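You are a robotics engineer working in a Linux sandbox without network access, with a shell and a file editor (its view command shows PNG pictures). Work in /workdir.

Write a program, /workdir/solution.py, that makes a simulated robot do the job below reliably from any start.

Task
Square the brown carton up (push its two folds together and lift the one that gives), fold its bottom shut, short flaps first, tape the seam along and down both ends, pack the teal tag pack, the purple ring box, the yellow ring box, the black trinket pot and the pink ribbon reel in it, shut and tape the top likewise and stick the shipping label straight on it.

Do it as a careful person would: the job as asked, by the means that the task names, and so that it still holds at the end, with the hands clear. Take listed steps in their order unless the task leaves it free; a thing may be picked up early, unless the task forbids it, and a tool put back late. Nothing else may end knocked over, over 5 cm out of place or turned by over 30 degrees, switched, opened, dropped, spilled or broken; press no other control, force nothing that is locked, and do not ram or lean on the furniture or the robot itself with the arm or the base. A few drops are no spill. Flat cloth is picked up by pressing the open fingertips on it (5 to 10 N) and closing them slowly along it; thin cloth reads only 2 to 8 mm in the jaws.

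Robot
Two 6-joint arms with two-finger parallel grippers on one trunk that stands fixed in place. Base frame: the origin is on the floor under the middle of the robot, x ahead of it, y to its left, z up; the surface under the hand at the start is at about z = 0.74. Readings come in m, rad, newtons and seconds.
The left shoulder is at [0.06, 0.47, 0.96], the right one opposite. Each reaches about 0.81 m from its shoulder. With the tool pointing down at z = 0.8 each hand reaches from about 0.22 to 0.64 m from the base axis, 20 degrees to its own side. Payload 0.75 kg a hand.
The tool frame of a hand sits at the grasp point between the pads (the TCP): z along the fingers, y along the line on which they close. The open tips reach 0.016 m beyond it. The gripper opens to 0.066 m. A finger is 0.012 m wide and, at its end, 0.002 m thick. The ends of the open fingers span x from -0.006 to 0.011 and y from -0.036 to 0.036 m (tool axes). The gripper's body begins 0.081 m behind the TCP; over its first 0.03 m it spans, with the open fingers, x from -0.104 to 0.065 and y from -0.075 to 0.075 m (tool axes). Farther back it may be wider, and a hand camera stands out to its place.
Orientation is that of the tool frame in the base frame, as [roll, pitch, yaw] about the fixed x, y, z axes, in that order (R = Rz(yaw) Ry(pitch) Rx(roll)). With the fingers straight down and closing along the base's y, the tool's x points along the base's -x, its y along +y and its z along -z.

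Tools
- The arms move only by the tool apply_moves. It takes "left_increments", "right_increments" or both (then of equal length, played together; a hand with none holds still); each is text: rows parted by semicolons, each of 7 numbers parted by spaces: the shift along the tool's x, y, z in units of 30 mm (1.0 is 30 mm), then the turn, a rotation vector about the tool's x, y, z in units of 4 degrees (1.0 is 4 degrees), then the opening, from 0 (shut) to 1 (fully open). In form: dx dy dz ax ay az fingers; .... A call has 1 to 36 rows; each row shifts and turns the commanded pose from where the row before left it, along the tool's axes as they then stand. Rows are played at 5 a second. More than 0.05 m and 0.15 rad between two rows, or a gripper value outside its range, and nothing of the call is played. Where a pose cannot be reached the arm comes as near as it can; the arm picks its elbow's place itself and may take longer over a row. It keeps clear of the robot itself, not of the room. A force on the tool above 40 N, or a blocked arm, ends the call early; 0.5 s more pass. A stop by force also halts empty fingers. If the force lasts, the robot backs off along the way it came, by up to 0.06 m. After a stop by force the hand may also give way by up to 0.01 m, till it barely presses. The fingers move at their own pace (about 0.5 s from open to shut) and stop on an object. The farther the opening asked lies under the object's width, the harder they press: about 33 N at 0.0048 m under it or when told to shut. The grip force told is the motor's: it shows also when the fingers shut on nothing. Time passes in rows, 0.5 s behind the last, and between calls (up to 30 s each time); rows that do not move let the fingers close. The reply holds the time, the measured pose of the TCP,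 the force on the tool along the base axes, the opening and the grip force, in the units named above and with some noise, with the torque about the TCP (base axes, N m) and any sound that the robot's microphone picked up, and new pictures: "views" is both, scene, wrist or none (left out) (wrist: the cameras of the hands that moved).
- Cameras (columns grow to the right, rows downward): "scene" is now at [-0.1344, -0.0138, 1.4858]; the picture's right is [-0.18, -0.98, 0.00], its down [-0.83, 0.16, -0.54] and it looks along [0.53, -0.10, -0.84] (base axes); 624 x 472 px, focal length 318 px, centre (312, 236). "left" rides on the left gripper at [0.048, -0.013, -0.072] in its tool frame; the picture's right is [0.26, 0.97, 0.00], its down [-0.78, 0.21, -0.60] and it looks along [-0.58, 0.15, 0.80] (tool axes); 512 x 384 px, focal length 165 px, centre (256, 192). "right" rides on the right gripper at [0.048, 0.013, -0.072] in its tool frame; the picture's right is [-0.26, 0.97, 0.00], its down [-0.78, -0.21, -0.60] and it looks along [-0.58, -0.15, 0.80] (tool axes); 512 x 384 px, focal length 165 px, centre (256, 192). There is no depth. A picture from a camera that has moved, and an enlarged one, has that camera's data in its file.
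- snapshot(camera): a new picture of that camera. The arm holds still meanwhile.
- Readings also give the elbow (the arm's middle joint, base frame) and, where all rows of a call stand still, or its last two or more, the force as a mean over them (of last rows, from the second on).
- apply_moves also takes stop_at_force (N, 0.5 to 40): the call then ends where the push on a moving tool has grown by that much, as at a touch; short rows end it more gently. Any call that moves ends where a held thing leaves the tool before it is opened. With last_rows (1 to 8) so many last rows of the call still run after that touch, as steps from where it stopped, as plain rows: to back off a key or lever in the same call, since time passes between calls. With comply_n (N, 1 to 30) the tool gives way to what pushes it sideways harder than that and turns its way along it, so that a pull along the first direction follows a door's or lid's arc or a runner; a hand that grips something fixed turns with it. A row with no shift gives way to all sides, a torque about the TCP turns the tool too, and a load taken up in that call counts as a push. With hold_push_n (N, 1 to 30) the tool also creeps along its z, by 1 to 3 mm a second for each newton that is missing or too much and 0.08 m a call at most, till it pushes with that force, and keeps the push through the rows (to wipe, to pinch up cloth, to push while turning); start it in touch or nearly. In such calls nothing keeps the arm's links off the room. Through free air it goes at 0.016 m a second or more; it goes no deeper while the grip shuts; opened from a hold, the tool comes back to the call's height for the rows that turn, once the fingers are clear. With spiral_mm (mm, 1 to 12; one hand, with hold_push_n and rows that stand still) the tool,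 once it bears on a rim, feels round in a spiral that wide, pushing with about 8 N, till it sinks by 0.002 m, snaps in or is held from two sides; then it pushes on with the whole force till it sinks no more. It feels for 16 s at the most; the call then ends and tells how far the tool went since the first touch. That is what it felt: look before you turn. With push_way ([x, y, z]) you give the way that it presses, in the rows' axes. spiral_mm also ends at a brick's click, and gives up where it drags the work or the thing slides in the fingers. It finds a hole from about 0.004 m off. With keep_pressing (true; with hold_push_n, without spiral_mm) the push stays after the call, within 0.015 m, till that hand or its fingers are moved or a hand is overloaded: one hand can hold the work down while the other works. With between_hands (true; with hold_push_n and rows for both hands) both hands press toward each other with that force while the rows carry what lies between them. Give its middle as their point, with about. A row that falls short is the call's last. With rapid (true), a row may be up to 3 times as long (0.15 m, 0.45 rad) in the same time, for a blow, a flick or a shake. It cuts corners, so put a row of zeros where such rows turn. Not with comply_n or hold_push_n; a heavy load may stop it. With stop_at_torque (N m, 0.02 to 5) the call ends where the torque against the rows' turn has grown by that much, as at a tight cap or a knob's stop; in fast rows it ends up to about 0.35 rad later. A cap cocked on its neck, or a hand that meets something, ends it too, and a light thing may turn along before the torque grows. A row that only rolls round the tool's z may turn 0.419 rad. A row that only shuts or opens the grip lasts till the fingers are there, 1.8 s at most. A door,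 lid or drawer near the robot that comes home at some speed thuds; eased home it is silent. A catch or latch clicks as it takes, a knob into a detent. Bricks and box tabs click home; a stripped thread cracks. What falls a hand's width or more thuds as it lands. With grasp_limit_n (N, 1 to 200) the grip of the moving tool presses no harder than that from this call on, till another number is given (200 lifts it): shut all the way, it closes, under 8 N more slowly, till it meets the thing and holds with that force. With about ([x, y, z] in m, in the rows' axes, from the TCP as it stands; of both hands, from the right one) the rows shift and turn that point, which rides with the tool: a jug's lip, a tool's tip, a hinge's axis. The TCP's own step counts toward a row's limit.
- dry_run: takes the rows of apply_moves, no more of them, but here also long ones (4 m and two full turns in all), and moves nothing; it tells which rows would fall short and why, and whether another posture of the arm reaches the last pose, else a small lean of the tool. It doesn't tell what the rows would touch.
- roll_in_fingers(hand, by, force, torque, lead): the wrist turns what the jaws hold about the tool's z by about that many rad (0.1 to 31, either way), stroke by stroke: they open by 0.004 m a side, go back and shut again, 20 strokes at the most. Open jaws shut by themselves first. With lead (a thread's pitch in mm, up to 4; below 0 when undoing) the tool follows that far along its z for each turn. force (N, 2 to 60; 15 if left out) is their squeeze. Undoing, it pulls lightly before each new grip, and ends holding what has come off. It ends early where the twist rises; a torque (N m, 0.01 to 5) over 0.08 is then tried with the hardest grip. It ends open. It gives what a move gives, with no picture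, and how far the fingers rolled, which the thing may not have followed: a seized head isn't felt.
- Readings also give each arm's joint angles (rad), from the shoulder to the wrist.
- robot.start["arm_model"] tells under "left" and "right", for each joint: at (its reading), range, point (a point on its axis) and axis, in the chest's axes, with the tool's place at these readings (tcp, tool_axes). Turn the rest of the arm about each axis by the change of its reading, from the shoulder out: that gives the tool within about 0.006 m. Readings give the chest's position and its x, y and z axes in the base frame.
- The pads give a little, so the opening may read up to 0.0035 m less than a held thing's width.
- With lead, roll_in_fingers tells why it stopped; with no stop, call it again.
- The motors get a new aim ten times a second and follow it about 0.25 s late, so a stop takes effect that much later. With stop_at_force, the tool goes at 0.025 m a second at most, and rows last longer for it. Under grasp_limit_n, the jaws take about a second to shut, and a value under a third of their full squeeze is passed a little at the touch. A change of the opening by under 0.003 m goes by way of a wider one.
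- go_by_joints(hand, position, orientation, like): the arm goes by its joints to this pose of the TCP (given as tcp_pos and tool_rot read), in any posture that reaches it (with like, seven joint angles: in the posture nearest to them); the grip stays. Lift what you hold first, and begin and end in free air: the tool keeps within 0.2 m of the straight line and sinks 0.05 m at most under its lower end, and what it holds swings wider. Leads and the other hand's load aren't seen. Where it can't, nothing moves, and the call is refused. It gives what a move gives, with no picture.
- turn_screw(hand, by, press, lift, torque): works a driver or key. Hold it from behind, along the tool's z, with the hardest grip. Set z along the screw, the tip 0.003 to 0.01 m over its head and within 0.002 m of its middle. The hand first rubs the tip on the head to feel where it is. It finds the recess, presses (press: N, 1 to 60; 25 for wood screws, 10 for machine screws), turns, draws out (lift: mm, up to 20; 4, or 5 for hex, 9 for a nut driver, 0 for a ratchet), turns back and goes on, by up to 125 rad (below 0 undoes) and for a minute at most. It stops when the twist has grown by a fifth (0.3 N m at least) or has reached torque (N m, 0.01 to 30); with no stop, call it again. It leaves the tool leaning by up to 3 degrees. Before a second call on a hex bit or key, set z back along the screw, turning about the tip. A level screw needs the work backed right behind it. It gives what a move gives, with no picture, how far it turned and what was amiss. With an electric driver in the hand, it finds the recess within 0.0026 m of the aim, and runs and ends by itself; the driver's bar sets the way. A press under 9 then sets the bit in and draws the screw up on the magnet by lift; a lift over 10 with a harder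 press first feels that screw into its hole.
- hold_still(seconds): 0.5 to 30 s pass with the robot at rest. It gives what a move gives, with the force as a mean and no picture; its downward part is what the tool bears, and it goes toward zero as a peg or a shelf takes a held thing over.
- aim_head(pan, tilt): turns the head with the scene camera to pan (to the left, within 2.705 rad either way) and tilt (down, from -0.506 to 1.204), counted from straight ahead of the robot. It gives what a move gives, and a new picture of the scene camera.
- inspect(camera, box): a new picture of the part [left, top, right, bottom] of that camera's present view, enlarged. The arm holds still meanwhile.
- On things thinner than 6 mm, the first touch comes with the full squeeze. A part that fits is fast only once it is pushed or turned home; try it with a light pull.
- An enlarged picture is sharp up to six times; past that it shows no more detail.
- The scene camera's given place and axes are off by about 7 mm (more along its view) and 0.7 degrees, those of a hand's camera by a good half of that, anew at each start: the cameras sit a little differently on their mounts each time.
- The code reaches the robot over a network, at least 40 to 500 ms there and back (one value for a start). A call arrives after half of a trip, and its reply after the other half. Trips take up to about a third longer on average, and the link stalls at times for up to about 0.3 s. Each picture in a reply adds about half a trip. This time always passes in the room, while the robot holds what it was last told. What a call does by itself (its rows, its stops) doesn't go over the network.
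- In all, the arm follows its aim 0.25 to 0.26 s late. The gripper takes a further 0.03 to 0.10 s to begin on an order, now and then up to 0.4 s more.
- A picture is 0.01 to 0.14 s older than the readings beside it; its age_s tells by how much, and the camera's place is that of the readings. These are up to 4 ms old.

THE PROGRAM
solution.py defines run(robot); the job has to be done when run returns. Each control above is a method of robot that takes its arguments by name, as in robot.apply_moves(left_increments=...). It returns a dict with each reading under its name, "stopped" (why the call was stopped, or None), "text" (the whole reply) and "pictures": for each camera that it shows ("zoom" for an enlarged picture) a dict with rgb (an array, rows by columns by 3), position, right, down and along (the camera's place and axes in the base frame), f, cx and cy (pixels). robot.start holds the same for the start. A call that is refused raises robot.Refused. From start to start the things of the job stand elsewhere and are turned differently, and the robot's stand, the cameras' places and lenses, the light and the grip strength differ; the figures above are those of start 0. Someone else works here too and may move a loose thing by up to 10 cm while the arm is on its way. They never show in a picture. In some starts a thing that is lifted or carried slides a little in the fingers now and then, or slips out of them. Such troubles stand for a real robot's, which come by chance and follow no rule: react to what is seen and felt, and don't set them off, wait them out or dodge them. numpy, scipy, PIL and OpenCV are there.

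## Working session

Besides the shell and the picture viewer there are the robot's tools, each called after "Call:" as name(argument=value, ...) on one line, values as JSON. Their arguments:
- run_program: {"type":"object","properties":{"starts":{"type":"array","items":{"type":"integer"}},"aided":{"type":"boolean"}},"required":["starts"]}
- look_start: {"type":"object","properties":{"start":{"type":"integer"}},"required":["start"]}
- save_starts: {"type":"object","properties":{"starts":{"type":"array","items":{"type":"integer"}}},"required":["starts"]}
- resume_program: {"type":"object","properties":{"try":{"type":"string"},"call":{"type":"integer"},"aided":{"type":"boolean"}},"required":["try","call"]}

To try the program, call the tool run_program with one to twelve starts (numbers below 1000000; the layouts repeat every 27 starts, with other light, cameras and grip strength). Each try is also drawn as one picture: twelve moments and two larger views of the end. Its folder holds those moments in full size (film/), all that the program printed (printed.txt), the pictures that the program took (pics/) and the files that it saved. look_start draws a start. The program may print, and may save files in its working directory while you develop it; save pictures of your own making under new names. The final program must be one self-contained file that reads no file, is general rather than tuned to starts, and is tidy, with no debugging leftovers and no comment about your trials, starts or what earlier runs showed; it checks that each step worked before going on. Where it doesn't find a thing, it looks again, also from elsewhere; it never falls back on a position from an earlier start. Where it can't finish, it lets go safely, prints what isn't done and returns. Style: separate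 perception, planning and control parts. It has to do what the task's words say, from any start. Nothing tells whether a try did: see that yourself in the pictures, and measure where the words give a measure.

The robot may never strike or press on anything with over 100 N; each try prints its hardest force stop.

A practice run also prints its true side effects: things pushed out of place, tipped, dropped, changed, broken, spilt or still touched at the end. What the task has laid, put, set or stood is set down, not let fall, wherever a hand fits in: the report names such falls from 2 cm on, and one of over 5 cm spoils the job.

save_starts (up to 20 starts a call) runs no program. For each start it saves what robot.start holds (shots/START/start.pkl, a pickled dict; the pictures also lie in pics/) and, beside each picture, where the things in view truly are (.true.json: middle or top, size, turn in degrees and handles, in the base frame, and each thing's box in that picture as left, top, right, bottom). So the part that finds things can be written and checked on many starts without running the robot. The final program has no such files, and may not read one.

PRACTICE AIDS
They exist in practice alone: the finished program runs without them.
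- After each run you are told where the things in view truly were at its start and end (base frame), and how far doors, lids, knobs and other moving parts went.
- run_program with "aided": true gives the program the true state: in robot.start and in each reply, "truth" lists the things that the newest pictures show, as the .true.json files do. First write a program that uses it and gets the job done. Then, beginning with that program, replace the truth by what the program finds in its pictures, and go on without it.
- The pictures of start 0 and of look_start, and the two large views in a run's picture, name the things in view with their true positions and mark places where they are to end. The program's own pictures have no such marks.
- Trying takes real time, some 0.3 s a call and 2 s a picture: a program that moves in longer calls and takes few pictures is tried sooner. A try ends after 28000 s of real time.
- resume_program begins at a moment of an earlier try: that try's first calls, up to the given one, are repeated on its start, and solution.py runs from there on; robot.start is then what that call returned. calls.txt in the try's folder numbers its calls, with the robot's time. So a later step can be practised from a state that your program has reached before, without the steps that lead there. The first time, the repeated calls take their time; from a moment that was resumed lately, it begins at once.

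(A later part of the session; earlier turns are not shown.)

```bash
cd /workdir && cat src/e_things.py src/z_dev.py
```

```text
# ======================================================================================
# Perception: the things of the job
# ======================================================================================

CARD, FLAP = 0.0034, 0.075
HALF_LENGTH, HALF_WIDTH = 0.11, 0.075
HALF_HEIGHTS = (0.0455, 0.042)  # of the long and the short walls
MOUTH = Pose((0, 0, 0.0445))  # amid the upper creases, from amid the walls


def tube_figure(shear, upper, lower, out):
    """The carton about the middle of its walls: left, near, right and far wall, each with two flaps."""
    slant = HALF_WIDTH * heading(rad(shear))
    corners = [slant + HALF_LENGTH * X, slant - HALF_LENGTH * X, -slant - HALF_LENGTH * X, -slant + HALF_LENGTH * X]
    figure = Figure()
    for k, corner in enumerate(corners):
        side, half = corners[(k + 1) % 4] - corner, HALF_HEIGHTS[k % 2]
        along = unit(side)
        outward = vec(along[1], -along[0], 0)
        figure += Figure.panel(corner + out * outward + half * Z, -2 * half * Z, side, sides=3)
        for up, angle in ((Z, upper[k]), (-Z, lower)):
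            way, face = up * cos(angle) - outward * sin(angle), outward * cos(angle) + up * sin(angle)
            figure += Figure.panel(corner + 0.003 * along + half * up + out * face, side - 0.006 * along, FLAP * way, sides=3)
    return figure


class Carton:
    """The carton as it is seen or expected.

    It is lying (on its front wall, whose middle is at x, y; the yaw points to the right fold), upended (standing on
    its top flaps), on end or upright; the yaw is then that of the seam. The shear is the angle between its walls,
    and the upper flaps count from straight, inward positive, both in degrees. Lying, the far flap is the upper left one.
    """

    HEIGHTS = {'upended': 0.1205, 'on end': 0.1135, 'upright': 0.049}  # of the walls' middle
    FIELDS = ('x', 'y', 'yaw', 'shear', 'left', 'near', 'right', 'far')

    def __init__(self, stance, x, y, yaw, shear=90, left=0, near=0, right=0, far=0):
        self.stance, self.x, self.y, self.yaw, self.shear = stance, x, y, yaw, shear
        self.left, self.near, self.right, self.far = left, near, right, far

    def but(self, **changes):
        return Carton(**{**vars(self), **changes})

    def at(self, place):
        return self.but(x=place.p[0], y=place.p[1], yaw=place.yaw)

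    @property
    def values(self):
        return [getattr(self, field) for field in self.FIELDS]

    @property
    def place(self):
        return level(self.x, self.y, self.yaw)

    @property
    def walls(self):
        """The frame amid the walls, with x along the seam and z toward the flaps that are being worked on."""
        if self.stance == 'lying':
            middle = (HALF_WIDTH * cos(self.shear), 0, CARD + HALF_WIDTH * sin(self.shear))
            return self.place @ Pose(middle, np.column_stack([-X, -Z, -Y]))
        return self.place @ Pose(self.HEIGHTS[self.stance] * Z, turn(Y, rad(90 if self.stance == 'on end' else 0)))

    @property
    def mouth(self):
        return self.walls @ MOUTH

    @property
    def figure(self):
        return tube_figure(self.shear, self.values[4:], 90 if self.stance == 'upright' else 0,
                           CARD if self.stance == 'lying' else CARD / 2).placed(self.walls)

    def is_at(self, place, distance, degrees):
        shift, angle = self.place.gap(place)
        return shift < distance and angle < rad(degrees)


def robot_pixels(picture):
    """Where the picture is dark and grey, as the arms are."""
    rgb = cv2.GaussianBlur(picture.rgb.astype(np.float32), (0, 0), 1.0)
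    grey = ((rgb[..., 0] < 1.2 * rgb[..., 2] + 4) & (rgb.max(2) < 110)).astype(np.uint8)
    return cv2.dilate(cv2.morphologyEx(grey, cv2.MORPH_OPEN, np.ones((7, 7))), np.ones((7, 7))) > 0


def carton_match(edges, guess, doubts):
    return Match(edges, lambda values: Carton(guess.stance, *values).figure, guess.values, (0.1, 0.1, 0.4, *doubts))


def flap_lift(edges, carton):
    """The angle of the lying carton's upper left flap: the first edge that is met from its crease on."""
    for angle in range(-45, 0):
        ends = edges.picture.pixels(carton.but(far=angle).figure.lines[-5])
        if edges.read(edges.sharp, *np.linspace(*ends, 40).T, ends[1] - ends[0]).mean() > 0.45:
            return angle
    return 0


def find_carton(picture, guesses, reach, swing):
    """The carton that fits the picture best, within reach of one of the guesses, and the quality of that fit."""
    edges, results = Edges(picture, robot_pixels(picture)), []
    for guess in guesses:
        if guess.stance == 'lying':
            doubts, scanned = (15, 0.1, 0.1, 0.1, 5), {3: np.arange(0, 60, 3.0)}
        elif guess.stance == 'on end':
            doubts, scanned = (2, 0.1, 0.1, 0.1, 0.1), {}
        else:
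            doubts, scanned = (20, 25, 25, 25, 25), {index: np.arange(-75, 96, 5.0) for index in (4, 5, 6, 7)}
            if guess.stance == 'upended':
                scanned = {3: np.arange(18, 120, 4.0), **scanned}
        match = carton_match(edges, guess, doubts)
        match.solve(match.places(reach, swing, 3), scanned)
        found = Carton(guess.stance, *match.values)
        results.append((match.score, found.but(far=flap_lift(edges, found)) if guess.stance == 'lying' else found, match.quality))
        note(match)  # DEV
    return max(results, key=lambda result: result[0])[1:]


def carton_now(picture, carton):
    """The carton where the picture shows it, if it was moved as a whole; else where it was."""
    match = carton_match(Edges(picture, robot_pixels(picture)), carton, [1] * 5)
    score = match.solve().score
    near = match.values
    match.solve(match.places(0.12, rad(30), 2))
    note(match, 'stay %.0f' % score)  # DEV
    return Carton(carton.stance, *(match.values if match.score > 1.2 * score + 5 else near))


# Where the tape belongs: each face's frame from the mouth, with x along the tape, and the span along that.
TAPED_FACES = {'seam': (Pose(CARD * Z), (-0.104, 0.105)),
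               'near end': (Pose(-(HALF_LENGTH + CARD / 2) * X, turn(Y, rad(90))), (0.008, 0.053)),
               'far end': (Pose((HALF_LENGTH + CARD / 2) * X, turn(Y, rad(90))), (0.008, 0.053))}


def tape_share(picture, mouth, name):
    """How much of a face's middle line is under tape, which is less blue than the card beside it."""
    face, span = TAPED_FACES[name]
    rgb = cv2.blur(picture.sample(grid(mouth @ face, span, (-0.06, 0.061), 0.002)).astype(np.float32), (3, 1)) + 5
    blue, aside = np.log(rgb[..., 2] / rgb[..., 0]), np.abs(np.arange(-30, 31)) * 0.002
    taped = blue < np.median(blue[aside > 0.042]) - 0.15
    note_tape(picture, name, rgb, blue, aside, taped)  # DEV
    return np.mean(taped[(aside > 0.003) & (aside < 0.011)].mean(0) > 0.7)


COLOURS = {'teal': (37, 172, 162), 'purple': (168, 129, 222), 'yellow': (230, 197, 60), 'red': (196, 48, 57),
           'white': (235, 228, 224), 'grey': (153, 138, 122)}


def likeness(rgb, colour):
    """How much (0 to 1) white-balanced pixels have the named colour, in light or in some shade."""
    ratios = np.log(rgb + 20) - np.log(np.array(COLOURS[colour]) + 20)
    light = ratios.mean(-1)
    cast = np.linalg.norm(ratios - light[..., None], axis=-1)
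    plain = colour in ('white', 'grey')
    return np.exp(-(cast / (0.12 if plain else 0.3)) ** 2 - (light / (0.3 if plain else 0.7)) ** 2).astype(np.float32)


def band_mean(values, inner, outer):
    """The mean over a ring about each cell."""
    distance = np.hypot(*np.mgrid[-int(outer):int(outer) + 1, -int(outer):int(outer) + 1])
    band = ((distance >= inner) & (distance <= outer)).astype(np.float32)
    return cv2.filter2D(values, -1, band / band.sum())


def fit_rigid(edges, figure, guess, reach, swing):
    """The frame near the guess in which a figure that stands level fits best, and the quality of that fit."""
    match = Match(edges, lambda values: figure.placed(level(*values, guess.p[2])),
                  (*guess.p[:2], guess.yaw), (reach + 0.01, reach + 0.01, swing + 0.001))
    match.solve(match.places(reach, swing, 2))
    note(match, quiet=True)  # DEV
    return level(*match.values, guess.p[2]), match.quality


class Thing:
    """A rigid thing that stands level, known by its figure and by a patch of colour on its top, over its frame's origin."""

    def __init__(self, name, figure, height, radius, middle, rim, slack, swing):
        self.name, self.figure, self.height = name, figure, height
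        self.radius, self.middle, self.rim = radius, middle, rim
        self.slack, self.swing = slack, swing  # how far the thing may be from the patch, and turned from the base axes

    def patches(self, picture, centre, reach):
        """Places with the one colour in the middle, the other at the rim and none of it beyond: (strength, point)."""
        step = 0.003
        points = grid(Pose(centre), (-reach, reach), (-reach, reach), step)
        rgb = picture.sample(points) * picture.gains
        inside, around = likeness(rgb, self.middle) * picture.shows(points), likeness(rgb, self.rim)
        size = self.radius / step
        score = (band_mean(inside, 0, 0.65 * size) * band_mean(around, 0.8 * size, 1.1 * size)
                 * (1 - band_mean(around, 2 * size, 2.4 * size)) ** 3)
        peaks = np.argwhere((score == ndimage.maximum_filter(score, 9)) & (score > max(0.02, 0.3 * score.max())))
        return sorted(((score[i, j], points[i, j]) for i, j in peaks), key=lambda patch: -patch[0])[:3]

    def find(self, picture, centre, reach, floor=lambda point: TABLE):
        """The thing's frame within reach of the centre, on the height that `floor` gives, and the fit's quality."""
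        edges, results = Edges(picture), [(0, None, 0.0)]
        for strength, point in self.patches(picture, vec(*centre[:2], floor(centre) + self.height), reach + 0.04):
            frame, quality = fit_rigid(edges, self.figure, level(*point[:2], 0, floor(point)), self.slack, self.swing)
            results.append((quality * strength ** 0.3, frame, quality))
            note_thing(self, frame, quality, strength)  # DEV
        return max(results, key=lambda result: result[0])[1:]


class Good(Thing):
    """A thing to be packed. Its frame is under its middle, with x across its width."""

    def __init__(self, name, length, width, height, is_round, middle, rim):
        top = Figure.ring(height * Z, width / 2) if is_round else Figure.oblong(width, length, height)
        if middle != rim:
            top += Figure.oblong(width - 0.008, length - 0.008, height)
        super().__init__(name, top, height, width / 2, middle, rim, 0.012, 0 if is_round else math.pi / 2)
        self.width, self.opening = width, min(OPEN, width + 0.014)
        self.body = (Figure.drum(height / 2 * Z, width / 2, height / 2) if is_round else
                     Figure.block(vec(-width / 2, -length / 2, 0), vec(width / 2, length / 2, height)))
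        self.plain_fit = 0.36 if is_round else 0.43 if length == width else 0.53  # more than its body fits where it isn't
        self.turns = np.arange(0, 360, 15 if is_round else 90 if length == width else 180)  # that leave it the same

    def is_at(self, picture, frame, reach, least):
        """Whether a near view shows the good's body within reach of the frame, with a fit of at least that quality."""
        found, quality = fit_rigid(Edges(picture), self.body, frame, reach, rad(10))
        keep(picture, 'g%04d' % DEV['n']) if DEV['pics'] else 0; note_thing(self, found, quality, 0); print('   off', (frame.local(found.p) * 1000).round())  # DEV
        return quality > least and found.gap(frame)[0] < reach


GOODS = [Good('teal tag pack', 0.075, 0.045, 0.024, False, 'teal', 'teal'),
         Good('purple ring box', 0.051, 0.051, 0.04, False, 'grey', 'purple'),
         Good('yellow ring box', 0.051, 0.051, 0.04, False, 'grey', 'yellow'),
         Good('black trinket pot', 0.049, 0.049, 0.046, True, 'red', 'red'),
         Good('pink ribbon reel', 0.052, 0.052, 0.026, True, 'white', 'white')]
BOARD_HALF, BOARD_HEIGHT = vec(0.1, 0.125, 0), 0.008
BOARD = Figure.oblong(*2 * BOARD_HALF[:2], BOARD_HEIGHT)

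LABEL_LENGTH, LABEL_WIDTH, FEEDER_HEIGHT = 0.114, 0.076, 0.075
LABEL = Thing('shipping label', Figure.oblong(LABEL_LENGTH, LABEL_WIDTH, 0), 0, 0.036, 'white', 'white', 0.04, rad(50))
FEEDER = Figure.block(vec(-0.045, -0.06, -FEEDER_HEIGHT), vec(0.075, 0.06, 0))  # from the label on it

# The tape gun's frame has its origin amid the roller, x from the handle to the roll, z along the roller.
HUB = vec(-0.106, 0.059, 0)
GUN_FIGURE = (Figure.drum(HUB, 0.054, 0.024) + Figure.ring(HUB + 0.024 * Z, 0.037) + Figure.drum(0 * Z, 0.0118, 0.0245)
              + Figure.block(vec(-0.2945, 0.0225, -0.016), vec(-0.172, 0.0435, 0.016))
              + Figure(panels=[(vec(-0.195, 0.02, -0.027), 0.195 * X, 0.055 * Y)]))
GUN_LYING = Pose(0.029 * Z - HUB)  # the gun's frame, from the table under its hub
GUN = Thing('tape gun', GUN_FIGURE.placed(GUN_LYING), 0.053, 0.034, 'red', 'red', 0.015, rad(50))


# What the right hand's camera sees of the gun when it's held.
GUN_FACE = (Figure.ring(HUB + 0.024 * Z, 0.054) + Figure.ring(HUB + 0.024 * Z, 0.0375) + Figure.ring(HUB + 0.029 * Z, 0.013)
            + Figure(Figure.panel(vec(-0.225, 0.0225, 0.015), 0.021 * Y, 0.058 * X, sides=3).lines))
GUN_HELD = Pose((-0.192, 0.033, -0.002), tool_axes(vec(cos(36), 0, -sin(36)), -Y)).inv()  # its usual frame in the tool's


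def gun_in_hand(picture, tool):
    """The held gun's frame in the tool's, and the quality of the fit."""
    def slipped(values):
        return Pose(R=GUN_HELD.R) @ nudge(values) @ Pose(-GUN_HELD.inv().p)

    match = Match(Edges(picture), lambda values: GUN_FACE.placed(tool @ slipped(values)), np.zeros(6),
                  (0.008, 0.002, 0.005, 0.12, 0.15, 0.12))
    trials = [vec(shift, 0, 0, -twist * swing, rise, swing) for shift in (-0.005, 0, 0.005, 0.01) for twist in (0, 0.5, 1)
              for rise in np.arange(-0.32, 0.1, 0.04) for swing in np.arange(-0.2, 0.21, 0.04)]
    match.solve(sorted(trials, key=match.rough)[-5:])
    note(match, quiet=match.quality > 0.55)  # DEV
    return slipped(match.values), match.quality


# ---- development helpers (not part of the final program) ----
import pickle, base64, time, re
KEYS = set()
np.set_printoptions(precision=4, suppress=True, linewidth=200)
TRUTH = {}; LAST = {}; DEV = dict(n=0, step=0, k=0, pics=True)
def T(name): return TRUTH.get(name)
def angs():
    return ' '.join('%s=%d' % (''.join(w[0] for w in t['name'].split()[2:]), round(t['now'])) for t in TRUTH.values() if 'now' in t and (abs(t['now']) >= 2 or 'wall' in t['name']))
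class Counting:
    def __init__(self, robot):
        self._r = robot; self.start = robot.start; self.Refused = robot.Refused
        self.note(robot.start)
    def note(self, r):
        if r.get('truth') is not None:
            TRUTH.clear(); TRUTH.update({t['name']: t for t in r['truth']}); LAST.update(TRUTH)
    def __getattr__(self, name):
        f = getattr(self._r, name)
        def g(**k):
            DEV['n'] += 1
            r = f(**k); self.note(r)
            for l in r.get('text', '').split('\n'):
                if l.startswith('heard') and l.replace('rip', '').strip('heard:, '): print('  #%d %s' % (DEV['n'], l))
                key = re.sub(r'[-\d.]+', '', l)[:28]
                if key not in KEYS: KEYS.add(key); print('  TEXT #%d %s' % (DEV['n'], l[:300]))
            return r
        return g
def plain(x):
    if isinstance(x, Picture): return ('OBJ', 'Picture', plain({**vars(x), 'rgb': np.zeros(x.rgb.shape[:2] + (0,))}))
    if isinstance(x, (Pose, Carton, Places, Calibration, Roller)): return ('OBJ', type(x).__name__, plain(part(x, 'driver', 'eyes', 'arm')))
    if isinstance(x, dict): return {k: plain(v) for k, v in x.items()}
    if isinstance(x, (list, tuple)): return type(x)(plain(v) for v in x)
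    return x
def unplain(x):
    if isinstance(x, tuple) and len(x) == 3 and isinstance(x[0], str) and x[0] == 'OBJ':
        o = object.__new__(globals()[x[1]]); vars(o).update(unplain(x[2])); return o
    if isinstance(x, tuple) and len(x) == 3 and isinstance(x[0], str) and x[0] == 'Pose': return Pose(x[1], x[2])
    if isinstance(x, dict): return {k: unplain(v) for k, v in x.items()}
    if isinstance(x, (list, tuple)): return type(x)(unplain(v) for v in x)
    return x
def part(o, *skip): return {k: v for k, v in vars(o).items() if k not in skip}
class Halt(Exception): pass
LIMIT = dict(troubles=99, seen=0)
def mark(self, tag=''):
    d = self.driver
    if not tag and LIMIT['seen'] >= LIMIT['troubles']: raise Halt()
    st = dict(dev=DEV, job=part(self, 'driver', 'eyes'), eyes=part(self.eyes, 'driver'), arms={h: part(a, 'model') for h, a in d.arms.items()},
              reading={k: v for k, v in d.reading.items() if k != 'pictures'})
    pickle.dump(plain(st), open('ck_%04d%s.pkl' % (DEV['n'], tag), 'wb'))
    print('== step %d call %d t %.0f %s' % (DEV['step'], DEV['n'], d.reading['time'], tag))
def restore(job, st):
    st = unplain(st); DEV.update(st['dev'])
    for k, v in st['job'].items(): setattr(job, k, v)
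    if job.label is not None and job.label.p[2] < 0.8: job.label = job.label.shifted(FEEDER_HEIGHT * Z)
    vars(job.eyes).update(st['eyes']); job.driver.reading = st['reading']
    if job.roller: job.roller.driver, job.roller.eyes, job.roller.arm = job.driver, job.eyes, job.driver.right
    for h, a in st['arms'].items(): vars(job.driver.arms[h]).update(a)
    return st
def begin(robot):
    c = Counting(robot)
    if RESUME is None: JOB[:] = [Job(c)]; return JOB[0]
    st = pickle.loads(base64.b64decode(RESUME)); c.start = st['reading']; c.note(st['reading'])
    job = Job(c); restore(job, st); JOB[:] = [job]; return job
def carry_on(job, last=99, troubles=2):
    LIMIT['troubles'] = troubles if not os.path.exists('/workdir/lib.py') or os.getcwd() != '/workdir' else 99
    try: carry_on_(job, last)
    except Halt: print('NOT DONE: halted in step', DEV['step']); job.mark('end')
def carry_on_(job, last):
    steps = job.steps()
    while DEV['step'] < min(last + 1, len(steps)):
        name, step, rounds = steps[DEV['step']]
        if not job.persist(step, rounds): print('NOT DONE', name); break
        DEV['step'] += 1
    else: print('ALL DONE')
    job.mark('end')
    if DEV['step'] == len(steps): job.withdraw()
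def show(self, tag, hands=HANDS):
    d = self.driver
    print('  [%s]' % tag, ' | '.join('%s e%s F%s w%.1f' % (h[0], ((d.arms[h].pose.p - d.arms[h].aim.p) * 1000).round(0), d.arms[h].force.round(0), d.arms[h].width * 1000) for h in hands), angs())
def told(self, c, q):
    err = ''
    for n, k in (('brown carton', 0), ('brown carton back wall', 1)):
        if T(n):
            s = 1 - 2 * k; p = c.walls.at(s * HALF_WIDTH * heading(rad(c.shear)) + s * CARD / 2 * Y)
            err = 'err %s' % ((p - T(n)['centre']) * 1000).round(0); break
    print('  SEE %s %.3f %.3f %.0f sh%.0f fl %s q%.2f |' % (c.stance, c.x, c.y, deg(c.yaw), c.shear, np.round(c.values[4:]).astype(int), q), err, angs())
def told_roll(self, gun, force, seen):
    d = self.driver; M = Pose(gun.p, turn(Z, bearing(gun.R[:, 2]) + math.pi / 2)); G = d.right.pose @ seen; g = truegun(G); h = seen.inv()
    mm = lambda v: (np.asarray(v) * 1000).round().astype(int)
    lean = lambda F: deg(math.atan2(*(M.R.T @ F.R[:, 0])[[0, 2]] * (1, -1)))
    print('   roll %s l%.0f f%s e%s' % (mm(JOB[0].carton.mouth.local(gun.p))[::2], lean(gun), (M.R.T @ force)[::2].round(1), mm(M.local(G.p))), g and 'true%s l%.0f' % (mm(M.local(g.p)), lean(g)),
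          'give%s trim%s a%.0f q%.2f w%.1f' % (mm(M.R.T @ d.right.pose.R @ self.give), mm(self.trim), deg(math.atan2(-h.R[2, 2], h.R[0, 2])), self.quality, d.right.width * 1000), d.heard[7:])
def note_tape(picture, name, rgb, blue, aside, taped):
    if not DEV['pics']: return
    keep(picture, 't%04d' % DEV['n']); cv2.imwrite('t%04d_%s.png' % (DEV['n'], name[:4].strip()), cv2.resize(rgb.clip(0, 255).astype(np.uint8), None, fx=3, fy=3)[..., ::-1])
    row = taped.mean(1) > 0.5
    print('  tape', name, (blue[aside < 0.011].mean(0) - np.median(blue[aside > 0.042]))[::8 if name == 'seam' else 3].round(2), 'across', np.flatnonzero(row)[[0, -1]] * 2 - 60 if row.any() else None)
def snap(self, tag):
    if not DEV['pics']: return
    self.show(tag)
    for cam in HANDS: keep(self.eyes.look(cam), 'l%04d_%s' % (DEV['n'], cam))
    keep(self.eyes.zoom(self.carton.mouth.p, 0.13), 'l%04d_scene' % DEV['n']); print('  ', T('shipping label'), 'L', self.driver.left.pose.p)
    pickle.dump(plain({h: a.pose for h, a in self.driver.arms.items()}), open('l%04d.pkl' % DEV['n'], 'wb'))
Job.snap = snap
Job.mark, Job.show, Job.told, Roller.told_roll = mark, show, told, told_roll
JOB = []
def note(m, text='', quiet=False):
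    if DEV['pics']:
        DEV['k'] += 1; cv2.imwrite('v%04d_%d.jpg' % (DEV['n'], DEV['k']), overlay(m, text=text)[..., ::-1])
        if not quiet: keep(m.picture, 'p%04d' % DEV['n'])
def note_thing(t, F, q, s):
    o = T(t.name) or T('red ' + t.name); c = F.at(GUN_LYING.at(-0.142, 0.051, 0)) if t is GUN else F.p
    print('  %s %s %.0f q%.2f c%.2f' % (t.name.split()[0], F.p.round(3), deg(F.yaw), q, s), 'err %s' % ((c - o['centre'])[:2] * 1000).round() if o else '')
def keep(pic, name):
    pickle.dump((cv2.imencode('.png', pic.rgb)[1], pic.pose.p, pic.pose.R, pic.f, pic.centre, pic.gains), open('%s.pic' % name, 'wb')); return pic
def loadpic(path):
    rgb, p, R, *rest = pickle.load(open(path, 'rb')); return Picture(rgb if rgb.ndim == 3 else cv2.imdecode(rgb, 1), Pose(p, R), *rest)
def truegun(guess):
    """true gun frame (origin roller centre) from truth"""
    t = T('red tape gun')
    if t is None: return None
    c = np.array(t['centre']); h = np.array(t['handles'][0])
    def res(w):
        R = Rotation.from_rotvec(w).as_matrix() @ guess.R
        return [*((R @ vec(-0.093, -0.018, 0) - (h - c)) / 0.0005), (deg(math.acos(np.clip(R[2, 2], -1, 1))) - t['tilt']) / 0.3,
                deg(wrap(bearing(R[:, 0]) - rad(t['yaw']))) * math.hypot(R[0, 0], R[1, 0]) / 0.3, *(w * 2)]
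    s = optimize.least_squares(res, np.zeros(3) + 1e-3)
    R = Rotation.from_rotvec(s.x).as_matrix() @ guess.R
    return Pose(c - R @ vec(-0.142, 0.051, 0), R)
def chk(hand, poses, q=None):
    A = ARMS[hand]; out = []
    for P in poses:
        q = A.solve(P, q)
        out.append(None if q is None else (np.degrees(q).round(0), round(A.margin(q), 2)))
    return out
def overlay(m, name=None, text=''):
    im = m.picture.rgb.copy()
    un = ~m.edges.known[0]; im[un] = im[un] * vec(.7, .7, 1)
    pts, tg, w = m.view(m.values); px = m.picture.pixels(pts)
    for p, k in zip(px, w):
        if k > 0 and abs(p).max() < 5000: cv2.circle(im, (int(p[0]), int(p[1])), 1, (0, 255, 0), -1)
    cv2.putText(im, '%.2f %.0f %s' % (m.quality, m.score, text), (5, im.shape[0] - 8), 0, 0.7, (255, 255, 255), 2)
    if name: cv2.imwrite(name, im[..., ::-1])
    return im
import builtins, os
def print(*a, **k):
    text = ' '.join(map(str, a)).replace('np.float64', '')
    if text.startswith(('Trying again', 'The tape has gaps')): LIMIT['seen'] += 1
    if os.path.exists('/workdir/lib.py') and os.getcwd() == '/workdir': return builtins.print(text)
    with open('log.txt', 'a') as f: f.write(text + '\n')
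    if text.startswith(('NOT DONE', 'ALL DONE', 'Not done')): builtins.print(text)

def trace(*names, rows=4):
    """log the truth every few rows of the contact moves in these Job methods"""
    def wrap_method(name):
        f = getattr(Job, name)
        def g(self, *a, **k):
            d = self.driver; play, call = d.play, d.call
            def play2(paths, free=(), **o):
                if free: return play(paths, free, **o)
                def call2(n, **kk):
                    r = call(n, **kk); c = T('brown carton') or T('brown carton back wall') or {}
                    self.show('%s #%d' % (name[:6], DEV['n']), list(paths)); print('       ', c.get('centre'), c.get('yaw'), c.get('tilt')); return r
                d.MAX_ROWS, d.call = rows, call2
                try: return play(paths, free, **o)
                finally: del d.MAX_ROWS, d.call
            d.play = play2
            try: return f(self, *a, **k)
            finally: del d.play
        setattr(Job, name, g)
    for name in names: wrap_method(name)
```

```bash
cd /workdir && cat src/a_geom.py && cat build.py lg tmp/ed.py && ls runs/082_start9 | head -20
```

```text
import math

import cv2
import numpy as np
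from scipy import ndimage, optimize, sparse, spatial
from scipy.spatial.transform import Rotation

# ======================================================================================
# Geometry and kinematics
# ======================================================================================

X, Y, Z = np.eye(3)
HANDS = ('left', 'right')
TABLE = 0.74
rad, deg = math.radians, math.degrees


class Trouble(Exception):
    """A step could not be done."""


def vec(*values):
    return np.array(values, float)


def sin(degrees):
    return math.sin(rad(degrees))


def cos(degrees):
    return math.cos(rad(degrees))


def unit(v):
    return np.asarray(v, float) / np.linalg.norm(v)


def turn(axis, angle):
    x, y, z = unit(axis)
    cross = np.array([[0, -z, y], [z, 0, -x], [-y, x, 0]])
    return np.eye(3) + math.sin(angle) * cross + (1 - math.cos(angle)) * cross @ cross


def rotvec(matrix):
    return Rotation.from_matrix(matrix).as_rotvec()


def wrap(angle, period=2 * math.pi):
    return (angle + period / 2) % period - period / 2


def heading(angle):
    return vec(math.cos(angle), math.sin(angle), 0)


def bearing(v):
    return math.atan2(v[1], v[0])


class Pose:
    """A rigid frame: place p and axes R (columns)."""

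    def __init__(self, p=(0, 0, 0), R=None):
        self.p = np.array(p, float)
        self.R = np.eye(3) if R is None else np.array(R, float)

    def __matmul__(self, other):
        return Pose(self.p + self.R @ other.p, self.R @ other.R)

    def __repr__(self):
        return '%s pointing %s' % (self.p.round(3), self.R[:, 2].round(2))

    @property
    def yaw(self):
        return bearing(self.R[:, 0])

    def inv(self):
        return Pose(-self.R.T @ self.p, self.R.T)

    def at(self, *local):
        """Local point(s) in the outer frame."""
        return np.asarray(local[0] if len(local) == 1 else local, float) @ self.R.T + self.p

    def local(self, point):
        return (np.asarray(point, float) - self.p) @ self.R

    def shifted(self, shift):
        return Pose(self.p + shift, self.R)

    def backed(self, distance):
        """The pose drawn back along its own z."""
        return self.shifted(-distance * self.R[:, 2])

    def turned(self, axis, angle, about=None):
        about = self.p if about is None else about
        R = turn(axis, angle)
        return Pose(about + R @ (self.p - about), R @ self.R)

    def toward(self, other, share):
        step = Rotation.from_rotvec(share * rotvec(self.R.T @ other.R)).as_matrix()
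        return Pose(self.p + share * (other.p - self.p), self.R @ step)

    def gap(self, other):
        return np.linalg.norm(other.p - self.p), np.linalg.norm(rotvec(self.R.T @ other.R))


def level(x, y, yaw, z=TABLE):
    return Pose((x, y, z), turn(Z, yaw))


def nudge(six):
    """The pose given by a shift and a rotation vector."""
    return Pose(six[:3], Rotation.from_rotvec(six[3:6]).as_matrix())


def tool_axes(fingers, closing):
    """Tool axes with z along `fingers` and y as near to `closing` as can be."""
    z = unit(fingers)
    y = unit(closing - z * (closing @ z))
    return np.column_stack([np.cross(y, z), y, z])


class ArmModel:
    """Closed-form kinematics of one arm, with the joints counted as on the right arm."""

    UPPER, FORE, HAND, CRANK = 0.3059, 0.300, 0.1997, 0.1965
    LOW = vec(-2.9, -1.73, 0.1, -2.9, -1.75, -2.9)
    HIGH = vec(2.9, 1.17, 3.0, 2.9, 2.1, 2.9)
    STRAIGHT = 0.15  # rad; bent less, the wrist's two rolls cannot be told apart
    FLANGE = np.array([[0., 0, 1], [0, 1, 0], [-1, 0, 0]])

    def __init__(self, hand):
        side = -1 if hand == 'left' else 1
        self.shoulder = vec(0.06, -0.47 * side, 0.96)
        self.signs = vec(side, 1, 1, side, 1, side)

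    def from_reading(self, angles):
        return np.delete(np.asarray(angles, float), 2) * self.signs

    def to_reading(self, q):
        return [float(a) for a in np.insert(q * self.signs, 2, 0.0)]

    def links(self, q):
        """Elbow, wrist and tool pose at joint angles q."""
        waist = turn(Z, q[0])
        lean = q[1] + self.CRANK
        elbow = self.shoulder + self.UPPER * waist @ vec(math.sin(lean), 0, math.cos(lean))
        fore = waist @ turn(Y, q[1] + q[2] - math.pi / 2)
        wrist = elbow + self.FORE * fore[:, 0]
        R = fore @ turn(X, q[3]) @ turn(Y, q[4]) @ turn(X, q[5]) @ self.FLANGE
        return elbow, wrist, Pose(wrist + self.HAND * R[:, 2], R)

    def tool(self, q):
        return self.links(q)[2]

    def torques(self, q, force, point):
        """Joint torques that exert the force at a point given in the tool's frame."""
        here = self.tool(q).at(point)
        return np.array([(self.tool(q + step).at(point) - here) @ force / 1e-5 for step in 1e-5 * np.eye(6)])

    def postures(self, pose):
        """Both wrist postures that reach the pose (joint limits aside), or none."""
        d = pose.p - self.HAND * pose.R[:, 2] - self.shoulder
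        span = np.linalg.norm(d)
        if not 0.03 < span < self.UPPER + self.FORE:
            return []
        inner = math.acos((self.UPPER ** 2 + span ** 2 - self.FORE ** 2) / (2 * self.UPPER * span))
        knee = math.acos((self.UPPER ** 2 + self.FORE ** 2 - span ** 2) / (2 * self.UPPER * self.FORE))
        lean = math.atan2(math.hypot(d[0], d[1]), d[2]) - inner
        q0, q1, q2 = bearing(d), lean - self.CRANK, math.pi - knee + self.CRANK
        M = (turn(Z, q0) @ turn(Y, q1 + q2 - math.pi / 2)).T @ pose.R @ self.FLANGE.T
        bend = math.acos(np.clip(M[0, 0], -1, 1))
        q3, q5 = math.atan2(M[1, 0], -M[2, 0]), math.atan2(M[0, 1], M[0, 2])
        return [vec(q0, q1, q2, q3, bend, q5),
                vec(q0, q1, q2, wrap(q3 + math.pi), -bend, wrap(q5 + math.pi))]

    def margin(self, q):
        """How far (rad) the posture is from joint ends and from the stretched elbow."""
        return min(np.min(q - self.LOW), np.min(self.HIGH - q), q[2] - self.CRANK - 0.1)

    def solve(self, pose, near=None):
        """The posture nearest to `near` (else, where its joints allow, the one with the wrist bent forward), or None."""
        options = self.postures(pose)
        if not options:
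            return None
        if near is None:
            return max(options, key=lambda q: min(self.margin(q), 0.2) + 0.01 * (q[4] > 0))
        options = [near + wrap(q - near) for q in options]
        return min(options, key=lambda q: np.abs(q - near).sum())

    def ease(self, q, poses):
        """The least room (rad, up to 0.3) that the joints have on the way from q through the poses."""
        least = 0.3
        for pose in poses:
            q = self.solve(pose, q)
            if q is None:
                return -1.0
            least = min(least, self.margin(q), q[2] - self.CRANK - 0.3)
        return least

    def start_for(self, poses):
        """The posture at the first pose from which the others are best reached, or None."""
        return max(self.postures(poses[0]), key=lambda q: min(self.ease(q, poses), 0.2) + 0.01 * (q[4] > 0), default=None)

    def chain(self, poses):
        """Postures for the poses, with the wrist bent the same way in all."""
        postures = [self.start_for(poses)]
        for pose in poses[1:]:
            postures.append(self.solve(pose, postures[-1]))
        return postures

    def reaches(self, poses):
        return any(self.ease(q, poses) > 0.1 for q in self.postures(poses[0]))

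    def carried(self, q, shift):
        """The posture that shifts the tool, as far as it can, without moving the wrist's joints."""
        goal = self.tool(q).p + shift
        low, high = self.LOW[:3] + (0, 0.02, 0.4), self.HIGH[:3] - 0.02
        arm = optimize.least_squares(lambda a: self.tool(np.r_[a, q[3:]]).p - goal, np.clip(q[:3], low, high), bounds=(low, high))
        return np.r_[arm.x, q[3:]]

    def legs(self, q, goal):
        """The way to the goal, as (posture, whether the wrist straightens on the way to it). Only its bend changes then."""
        if abs(q[4] - goal[4]) < 0.1 or q[4] * goal[4] > 0 and abs(goal[4]) > min(self.STRAIGHT, abs(q[4])):
            return [(goal, False)]
        before = q + (goal - q) * min(1, q[4] / (q[4] - goal[4]))
        after = before.copy()
        before[4], after[4] = np.clip((q[4], goal[4]), -0.3, 0.3)
        return [(before, False), (after, True), (goal, False)]


ARMS = {hand: ArmModel(hand) for hand in HANDS}
#!/usr/bin/env python3
"""build.py exp/x.py [runs/NNN/ck_tag.pkl]  -> solution.py (dev build)"""
import sys,glob,base64
src=''.join(open(f).read() for f in sorted(glob.glob('/workdir/src/*.py')))
res=None
if len(sys.argv)>2:
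    res=base64.b64encode(open(glob.glob(sys.argv[2])[0],'rb').read()).decode()
src+='\nRESUME = %r\n'%res+open(sys.argv[1]).read()
open('/workdir/solution.py','w').write(src)
compile(src,'solution.py','exec')
#!/bin/bash
# lg RUN START [from-pattern [to-pattern]] : compact log
f=runs/$(printf %03d $((10#$1)))_start$2/log.txt
sed -n "/${3:-== step}/,${4:+/$4/}${4:+p}$([ -z "$4" ] && echo '$p')" $f | grep -v -E '^\s+\[[a-z_]+ #|^\s{6,}(\[|None)|short \[|^calibration|^  touch|TEXT|^(left|right)[_ ]|^chest|^head pan|^stops so' | { [ -n "$R" ] && cat || grep -v '^   roll'; } | cut -c1-${W:-150}
def sub(f,a,b,n=1):
    f={'M':'src/m_plan.py','P':'src/p_job.py','A':'src/a_geom.py','B':'src/b_control.py','C':'src/c_cameras.py','D':'src/d_edges.py','E':'src/e_things.py','Z':'src/z_dev.py'}.get(f,f)
    f=f if f.startswith('/') else '/workdir/'+f
    s=open(f).read(); assert s.count(a)>=1,(f,a)
    if n==1: assert s.count(a)==1,(f,a,s.count(a))
    open(f,'w').write(s.replace(a,b))
def between(f,a,z,b):
    """replace from the start of a up to (not including) z"""
    f={'M':'src/m_plan.py','P':'src/p_job.py','A':'src/a_geom.py','B':'src/b_control.py','C':'src/c_cameras.py','D':'src/d_edges.py','E':'src/e_things.py','Z':'src/z_dev.py'}.get(f,f)
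    f='/workdir/'+f; s=open(f).read(); assert s.count(a)==1,(a,s.count(a)); i=s.index(a); j=s.index(z,i+1)
    open(f,'w').write(s[:i]+b+s[j:])
calls.txt
ck_0000.pkl
ck_0029.pkl
ck_0037.pkl
ck_0050.pkl
ck_0065.pkl
ck_0080.pkl
ck_0089.pkl
ck_0116.pkl
ck_0117.pkl
ck_0125.pkl
ck_0163gun.pkl
ck_0206edge.pkl
ck_0235.pkl
ck_0240.pkl
ck_0258.pkl
ck_0276.pkl
ck_0277.pkl
ck_0285.pkl
ck_0300.pkl
```

```bash
cd /workdir && W=220 ./lg 82 9 'call 206' | head -50; sed -n 222,240p runs/082_start9/calls.txt | cut -c1-200; ls runs/082_start9 | grep -v -E '^(v|p|ck|t|g|l)[0-9_]'; ls runs/082_start9/film
```

```text
== step 3 call 206 t 388 edge
  #225 heard: snap
  ASTRAY #232 range(0, 36) {'right': (array([ 0.19, -0.2 ,  2.18, -1.28,  0.58, -1.02]), array([ 0.37, -0.24,  1.79, -0.03,  0.98, -1.16]), array([ 0.436, -0.329,  1.11 ]), array([-1.2, -0.7, -1.9]))} [] ['seal1910', 'ta
Trying again, as a move ended early: stopped in row 27 (right hand): the held thing left the tool; the commanded pose is now the measured one.
== step 3 call 235 t 438 
  SEE upended 0.358 -0.095 -5 sh87 fl [86 95 90 95] q0.54 | err [-3.  3. -0.] bw=92 bbf=90 rbf=90
  tape seam [-0.45 -0.49 -0.54 -0.6  -0.62 -0.64 -0.7  -0.72 -0.74 -0.76 -0.76 -0.79 -0.79 -0.81] across [-24  24]
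  tape near end [-0.91 -0.9  -0.89 -0.86 -0.83 -0.79 -0.79 -0.77] across [-24  24]
  tape far end [-0.53 -0.52 -0.54 -0.55 -0.54 -0.52 -0.51 -0.52] across [-38  60]
  shares {'seam': (1.0), 'near end': (1.0), 'far end': (1.0)}
== step 4 call 240 t 452 
  SEE upended 0.358 -0.095 -5 sh87 fl [86 94 89 95] q0.54 | err [-4.  3. -0.] bw=92 bbf=90 rbf=90
== step 4 call 258 t 490 
  SEE on end 0.381 -0.106 -2 sh88 fl [90 90 90 90] q0.56 | err [-1. -2. -3.] bw=93 rw=87
== step 4 call 276 t 526 
  SEE upright 0.386 -0.099 -2 sh93 fl [  7   1  -2 -10] q0.63 | err [-3.  5.  2.] bw=93
== step 5 call 277 t 526 
  SEE upright 0.386 -0.099 -2 sh93 fl [  7   1  -2 -10] q0.64 | err [-3.  4.  2.] bw=93
== step 5 call 285 t 550 
  SEE upright 0.384 -0.099 -0 sh93 fl [  6 -33  -1 -36] q0.66 | err [-3.  4.  2.] ltf=-27 bw=93
  pinch [3.3, 3.3]
== step 5 call 300 t 585 
  SEE upright 0.368 -0.257 0 sh92 fl [-58 -40 -52 -37] q0.62 | err [-1.  2.  2.] btf=-53 ltf=-27 bw=93 lw=87 lbf=90 bbf=90 rtf=-34 ftf=-55
== step 6 call 301 t 585 
  teal [0.486 0.216 0.748] 0 q0.67 c0.42 err [-4.  4.]
  SEE upright 0.368 -0.257 0 sh92 fl [-58 -40 -52 -37] q0.62 | err [-1.  2.  2.] btf=-53 ltf=-27 bw=93 lw=87 lbf=90 bbf=90 rtf=-34 ftf=-55
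  teal [0.487 0.215 0.748] 0 q0.68 c0.00 err [-3.  3.]
   off [ 1. -0.  0.]
== step 6 call 314 t 612 
  teal [ 0.323 -0.015  0.74 ] 1 q0.69 c0.47 err [-3.  2.]
  SEE upright 0.368 -0.257 0 sh92 fl [-58 -40 -52 -37] q0.62 | err [-1.  2.  2.] btf=-53 ltf=-27 bw=93 lw=87 lbf=90 bbf=90 rtf=-34 ftf=-55
  teal [ 0.324 -0.014  0.74 ] 0 q0.64 c0.00 err [-3.  2.]
   off [1. 0. 0.]
Trying again, as the teal tag pack is not in the fingers.
  BACK right teal tag pack 0.0 [ 0.323 -0.02   0.761] pointing [-0.    0.26 -0.97] {'name': 'teal tag pack', 'centre': [0.374, 0.04, 0.752], 'size': [0.075, 0.045, 0.024], 'yaw': -89.0, 'tilt': 0, 'foot_top_z': [0.74, 0.
== step 6 call 323 t 630 
  teal [0.371 0.043 0.74 ] 1 q0.68 c0.48 err [-3.  3.]
  SEE upright 0.368 -0.257 0 sh92 fl [-57 -40 -52 -37] q0.62 | err [-1.  2.  2.] btf=-53 ltf=-27 bw=93 lw=87 lbf=90 bbf=90 rtf=-34 ftf=-55
  teal [0.372 0.043 0.74 ] 0 q0.63 c0.00 err [-2.  3.]
   off [ 1. -0.  0.]
  [set] r e[-2.  0.  1.] F[1. 0. 2.] w43.6 fbf=90 bbf=90 lbf=90 rbf=90 bw=93 lw=87 ftf=-55 rw=87
  teal [ 0.367 -0.23   0.748] 0 q0.52 c0.00 err [-1.  1.]
   off [-1. -0.  0.]
== step 7 call 339 t 660 
  purple [0.315 0.265 0.748] -90 q0.62 c0.34 err [-4.  3.]
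  SEE upright 0.368 -0.257 1 sh92 fl [-57 -40 -52 -37] q0.61 | err [-0.  2.  2.] btf=-53 ltf=-27 bw=93 lw=87 lbf=90 bbf=90 rtf=-34 ftf=-55
  purple [0.315 0.264 0.748] -89 q0.57 c0.00 err [-4.  2.]
   off [1. 1. 0.]
== step 7 call 352 t 686 
  purple [ 0.319 -0.021  0.74 ] -90 q0.67 c0.27 err [-2.  3.]
222 404.3 s snapshot
223 406.8 s apply_moves
224 406.9 s snapshot
225 409.2 s apply_moves
226 409.2 s snapshot
227 412.2 s apply_moves
228 412.3 s snapshot
229 414.9 s apply_moves
230 418.5 s apply_moves
231 426.1 s apply_moves
232 432.1 s apply_moves
233 433.2 s apply_moves
234 437.7 s apply_moves
235 438.5 s apply_moves
236 438.6 s inspect
237 440.1 s inspect
238 445.8 s apply_moves
239 445.9 s snapshot
240 451.7 s apply_moves
calls.txt
film
film.png
log.txt
pics
printed.txt
solution.py
00_0s.png
01_45s.png
02_70s.png
03_108s.png
04_166s.png
05_247s.png
06_321s.png
07_457s.png
08_639s.png
09_839s.png
10_937s.png
11_1079s.png
```

```bash
cd /workdir && cat src/c_cameras.py
```

```text
# ======================================================================================
# Perception: pictures, and the calibration of cameras and joints against one another
# ======================================================================================

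class Picture:
    """An image with the pose (x right, y down, z along) and lens of the camera that took it."""

    def __init__(self, rgb, pose, f, centre, gains=None):
        self.rgb, self.pose, self.f, self.centre, self.gains = rgb, pose, f, np.array(centre, float), gains

    @classmethod
    def given(cls, data):
        axes = Rotation.from_matrix(np.column_stack([data['right'], data['down'], data['along']]))
        return cls(np.asarray(data['rgb']), Pose(data['position'], axes.as_matrix()), data['f'],
                   (data['cx'], data['cy']))

    def pixels(self, points):
        """Where the points show; far outside the image for those behind the camera."""
        local = self.pose.local(points)
        return self.centre + self.f * local[..., :2] / np.maximum(local[..., 2:], 1e-3)

    def shows(self, points, border=2):
        pixels = self.pixels(points)
        return np.all((pixels > border) & (pixels < np.array(self.rgb.shape[1::-1]) - border), -1)

    def sample(self, points):
        """Colours at an image-shaped array of points."""
        pixels = np.clip(self.pixels(points) - 0.5, -10, 5000).astype(np.float32)
        return cv2.remap(self.rgb, pixels[..., 0], pixels[..., 1], cv2.INTER_LINEAR, borderMode=cv2.BORDER_REPLICATE)


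def grid(frame, xs, ys, step):
    """Points on a frame's x-y plane: x along the columns, y down the rows."""
    x, y = np.meshgrid(np.arange(*xs, step), np.arange(*ys, step))
    return frame.at(np.stack([x, y, np.zeros_like(x)], -1))


class Features:
    """SIFT features of a picture, taken after warping it onto a plane so that all views look alike."""

    STEP = 0.0012

    def __init__(self, picture, points):
        grey = cv2.cvtColor(picture.sample(points), cv2.COLOR_RGB2GRAY)
        keys, codes = cv2.SIFT_create(600, contrastThreshold=0.02).detectAndCompute(
            grey, picture.shows(points, 4).astype(np.uint8))
        small = [i for i, key in enumerate(keys) if key.size < 14]
        self.spots = np.array([keys[i].pt for i in small], np.float32).reshape(-1, 2)
        self.angles = np.array([keys[i].angle for i in small])
        self.sizes = np.array([keys[i].size for i in small])
        if small:
            self.codes = np.sqrt(codes[small] / codes[small].sum(1, keepdims=True))
            places = points[0, 0] + self.spots @ np.array([points[0, 1] - points[0, 0], points[1, 0] - points[0, 0]])
            self.flat = (picture.pixels(places) - picture.centre) / picture.f

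    def matches(self, other, slack):
        """Index pairs of features that look alike and agree with one plane to within `slack`."""
        if min(len(self.spots), len(other.spots)) < 8:
            return []
        unlike = 2 - 2 * self.codes @ other.codes.T
        i, j = np.nonzero(unlike < 0.32)
        fits = ((np.linalg.norm(self.spots[i] - other.spots[j], axis=1) < 0.09 / self.STEP)
                & (np.abs(wrap(self.angles[i] - other.angles[j], 360)) < 25)
                & (np.abs(np.log(self.sizes[i] / other.sizes[j])) < 0.4))
        table = np.full(unlike.shape, 4, np.float32)
        table[i[fits], j[fits]] = unlike[i[fits], j[fits]]
        i, j = np.arange(len(table)), table.argmin(1)
        best, second = np.partition(table, 1, axis=1)[:, :2].T
        clear = (table.argmin(0)[j] == i) & (best < 0.16) & (best < 0.5 * second)
        i, j = i[clear], j[clear]
        if len(i) < 8:
            return []
        agree = cv2.findHomography(self.spots[i], other.spots[j], cv2.RANSAC, slack / self.STEP)[1]
        return list(zip(i[agree[:, 0] > 0], j[agree[:, 0] > 0])) if agree is not None and agree.sum() >= 7 else []


def feature_tracks(pictures):
    """Sightings of points common to several pictures: (picture index, track index, ray slopes)."""
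    upright = Pose((0.63, 0, TABLE), tool_axes(vec(0.87, 0, -0.5), vec(-0.5, 0, -0.87)))
    level = Pose((0, 0, TABLE + 0.015), tool_axes(-Z, -X))
    planes = [(grid(upright, (-0.25, 0.5), (-0.42, 0.06), Features.STEP), 0.003),
              (grid(level, (-0.38, 0.6), (-0.72, -0.2), Features.STEP), 0.01)]
    sightings, links = {}, []
    for plane, (points, slack) in enumerate(planes):
        found = [Features(picture, points) for picture in pictures]
        for a, b in zip(*np.triu_indices(len(found), 1)):
            for pair in found[a].matches(found[b], slack):
                keys = [(view, plane, *found[view].flat[k].round(5)) for view, k in zip((a, b), pair)]
                links.append([sightings.setdefault(key, len(sightings)) for key in keys])
    if not links:
        raise Trouble('the cameras see nothing in common')
    graph = sparse.coo_matrix((np.ones(len(links)), np.transpose(links)), shape=(len(sightings),) * 2)
    track = sparse.csgraph.connected_components(graph, directed=False)[1]
    table = np.array(list(sightings))
    view = table[:, 0].astype(int)
    length = np.bincount(track)
    distinct = np.bincount(np.unique(np.c_[track, view], axis=0)[:, 0])
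    keep = ((length >= 3) & (length == distinct))[track]
    return view[keep], np.unique(track[keep], return_inverse=True)[1], table[keep, 2:]


class Calibration:
    """Joint offsets and camera mounts, found by making the rays of all cameras meet."""

    SPREAD = np.r_[np.tile([0.03] * 6 + [0.004] * 3 + [0.008] * 3, 2), [0.007] * 3, [0.012] * 3]

    def __init__(self):
        self.values = np.zeros(len(self.SPREAD))
        self.views = []  # (camera, its pose as given, joint readings)
        self.tracks = None
        self.touches = {}  # hand: (joint readings, a point of the tool, its true height)

    def offsets(self, hand):
        return self.values[12 * HANDS.index(hand):][:6]

    def true_pose(self, camera, given, read_joints):
        """Where a camera truly stood that was reported at `given`."""
        if camera == 'scene':
            return given @ nudge(self.values[24:])
        model = ARMS[camera]
        mount = model.tool(read_joints).inv() @ given @ nudge(self.values[12 * HANDS.index(camera) + 6:])
        return model.tool(read_joints + self.offsets(camera)) @ mount

    def misses(self, weight):
        """By what angle each ray misses the point where the rays of its track come nearest."""
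        view, track, flat = self.tracks
        poses = [self.true_pose(*shot) for shot in self.views]
        origin = np.array([pose.p for pose in poses])[view]
        ray = np.einsum('nij,nj->ni', np.array([pose.R for pose in poses])[view], np.c_[flat, np.ones(len(flat))])
        ray /= np.linalg.norm(ray, axis=1, keepdims=True)
        across = (np.eye(3) - ray[:, :, None] * ray[:, None, :]) * weight[:, None, None]
        gather = sparse.csr_matrix((np.ones(len(track)), (track, np.arange(len(track)))))
        normal = (gather @ across.reshape(-1, 9)).reshape(-1, 3, 3) + 1e-6 * np.eye(3)
        pull = gather @ np.einsum('nij,nj->ni', across, origin) + 1e-6 * vec(0.6, 0, 0.8)
        seen = np.linalg.solve(normal, pull[..., None])[track, :, 0] - origin
        return np.cross(ray, seen) / np.linalg.norm(seen, axis=1, keepdims=True)

    def fit(self):
        """Fit the values to the tracks and touches. Returns their doubt (m) at the tools."""
        def costs(values):
            self.values = values
            heights = [(ARMS[hand].tool(joints + self.offsets(hand)).at(point)[2] - height) / 0.001
                       for hand, (joints, point, height) in self.touches.items()]
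            return np.r_[(self.misses(weight) * np.sqrt(weight)[:, None]).ravel() / 0.004, heights, values / self.SPREAD]

        weight, values = np.ones(len(self.tracks[0])), self.values
        for _ in range(10):
            now = costs(values)
            slopes = np.transpose([(costs(values + step) - now) / 1e-6 for step in 1e-6 * np.eye(len(values))])
            self.values = values = values - np.linalg.lstsq(slopes, now, rcond=None)[0]
            miss = np.linalg.norm(self.misses(weight), axis=1)
            weight = 1 / (1 + (miss / (2 * np.median(miss))) ** 2)
        spread = np.sqrt(np.diag(np.linalg.inv(slopes.T @ slopes)))
        print('calibration', len(miss), np.bincount(self.tracks[0]), round(np.median(miss), 4), (0.4 * spread[[0, 1, 2, 12, 13, 14]].max() * 1000).round(1))  # DEV
        return 0.4 * spread[[0, 1, 2, 12, 13, 14]].max() + np.median(miss)


class Eyes:
    """Takes pictures whose camera poses are the true ones."""

    TABLE_COLOUR = vec(190, 150, 110)

    def __init__(self, driver):
        self.driver = driver
        self.calibration = Calibration()
        self.gains = {}  # for each camera, what gives the table its usual colour
        self.head = None

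    def aim_head(self, pan, tilt):
        self.head = Picture.given(self.driver.call('aim_head', pan=pan, tilt=tilt)['pictures']['scene'])

    def raw(self, camera, box=None):
        """A shot as the robot reports it: (camera, picture, joint readings)."""
        if box is None:
            data = self.driver.call('snapshot', camera=camera)['pictures'][camera]
        else:
            data = self.driver.call('inspect', camera=camera, box=box)['pictures']['zoom']
        joints = self.driver.arms[camera].read_joints if camera in HANDS else None
        return camera, Picture.given(data), joints

    def corrected(self, shot):
        camera, picture, joints = shot
        return Picture(picture.rgb, self.calibration.true_pose(camera, picture.pose, joints), picture.f,
                       picture.centre, self.gains.get(camera))

    def look(self, camera):
        return self.corrected(self.raw(camera))

    def box_around(self, point, radius):
        """The part of the head camera's view that holds a ball, shaped like the whole view."""
        head = self.corrected(('scene', self.head, None))
        size = np.array(head.rgb.shape[1::-1])
        half = np.minimum(size / size[1] * head.f * radius / head.pose.local(point)[2], size / 2)
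        middle = np.clip(head.pixels(point), half, size - half)
        return [int(round(v)) for v in (*(middle - half), *(middle + half))]

    def zoom(self, point, radius):
        """An enlarged picture of the head camera around a point."""
        return self.corrected(self.raw('scene', self.box_around(point, radius)))

    def learn(self, shots):
        """Calibrate by shots of the same things from many places. Returns the doubt (m) that is left."""
        self.calibration.views = [(camera, picture.pose, joints) for camera, picture, joints in shots]
        self.calibration.tracks = feature_tracks([picture for _, picture, _ in shots])
        table = grid(level(0, 0, 0), (0.3, 0.6), (-0.6, 0), 0.004)
        for name in ('scene', *HANDS):
            colours = np.concatenate([picture.sample(table)[picture.shows(table)] for camera, picture, _ in shots if camera == name])
            self.gains[name] = self.TABLE_COLOUR / np.median(colours[colours[:, 0] > 1.2 * colours[:, 2]], 0)
        return self.refit()

    def refit(self):
        doubt = self.calibration.fit()
        for hand, arm in self.driver.arms.items():
            arm.set_offsets(self.calibration.offsets(hand))
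        return doubt
```

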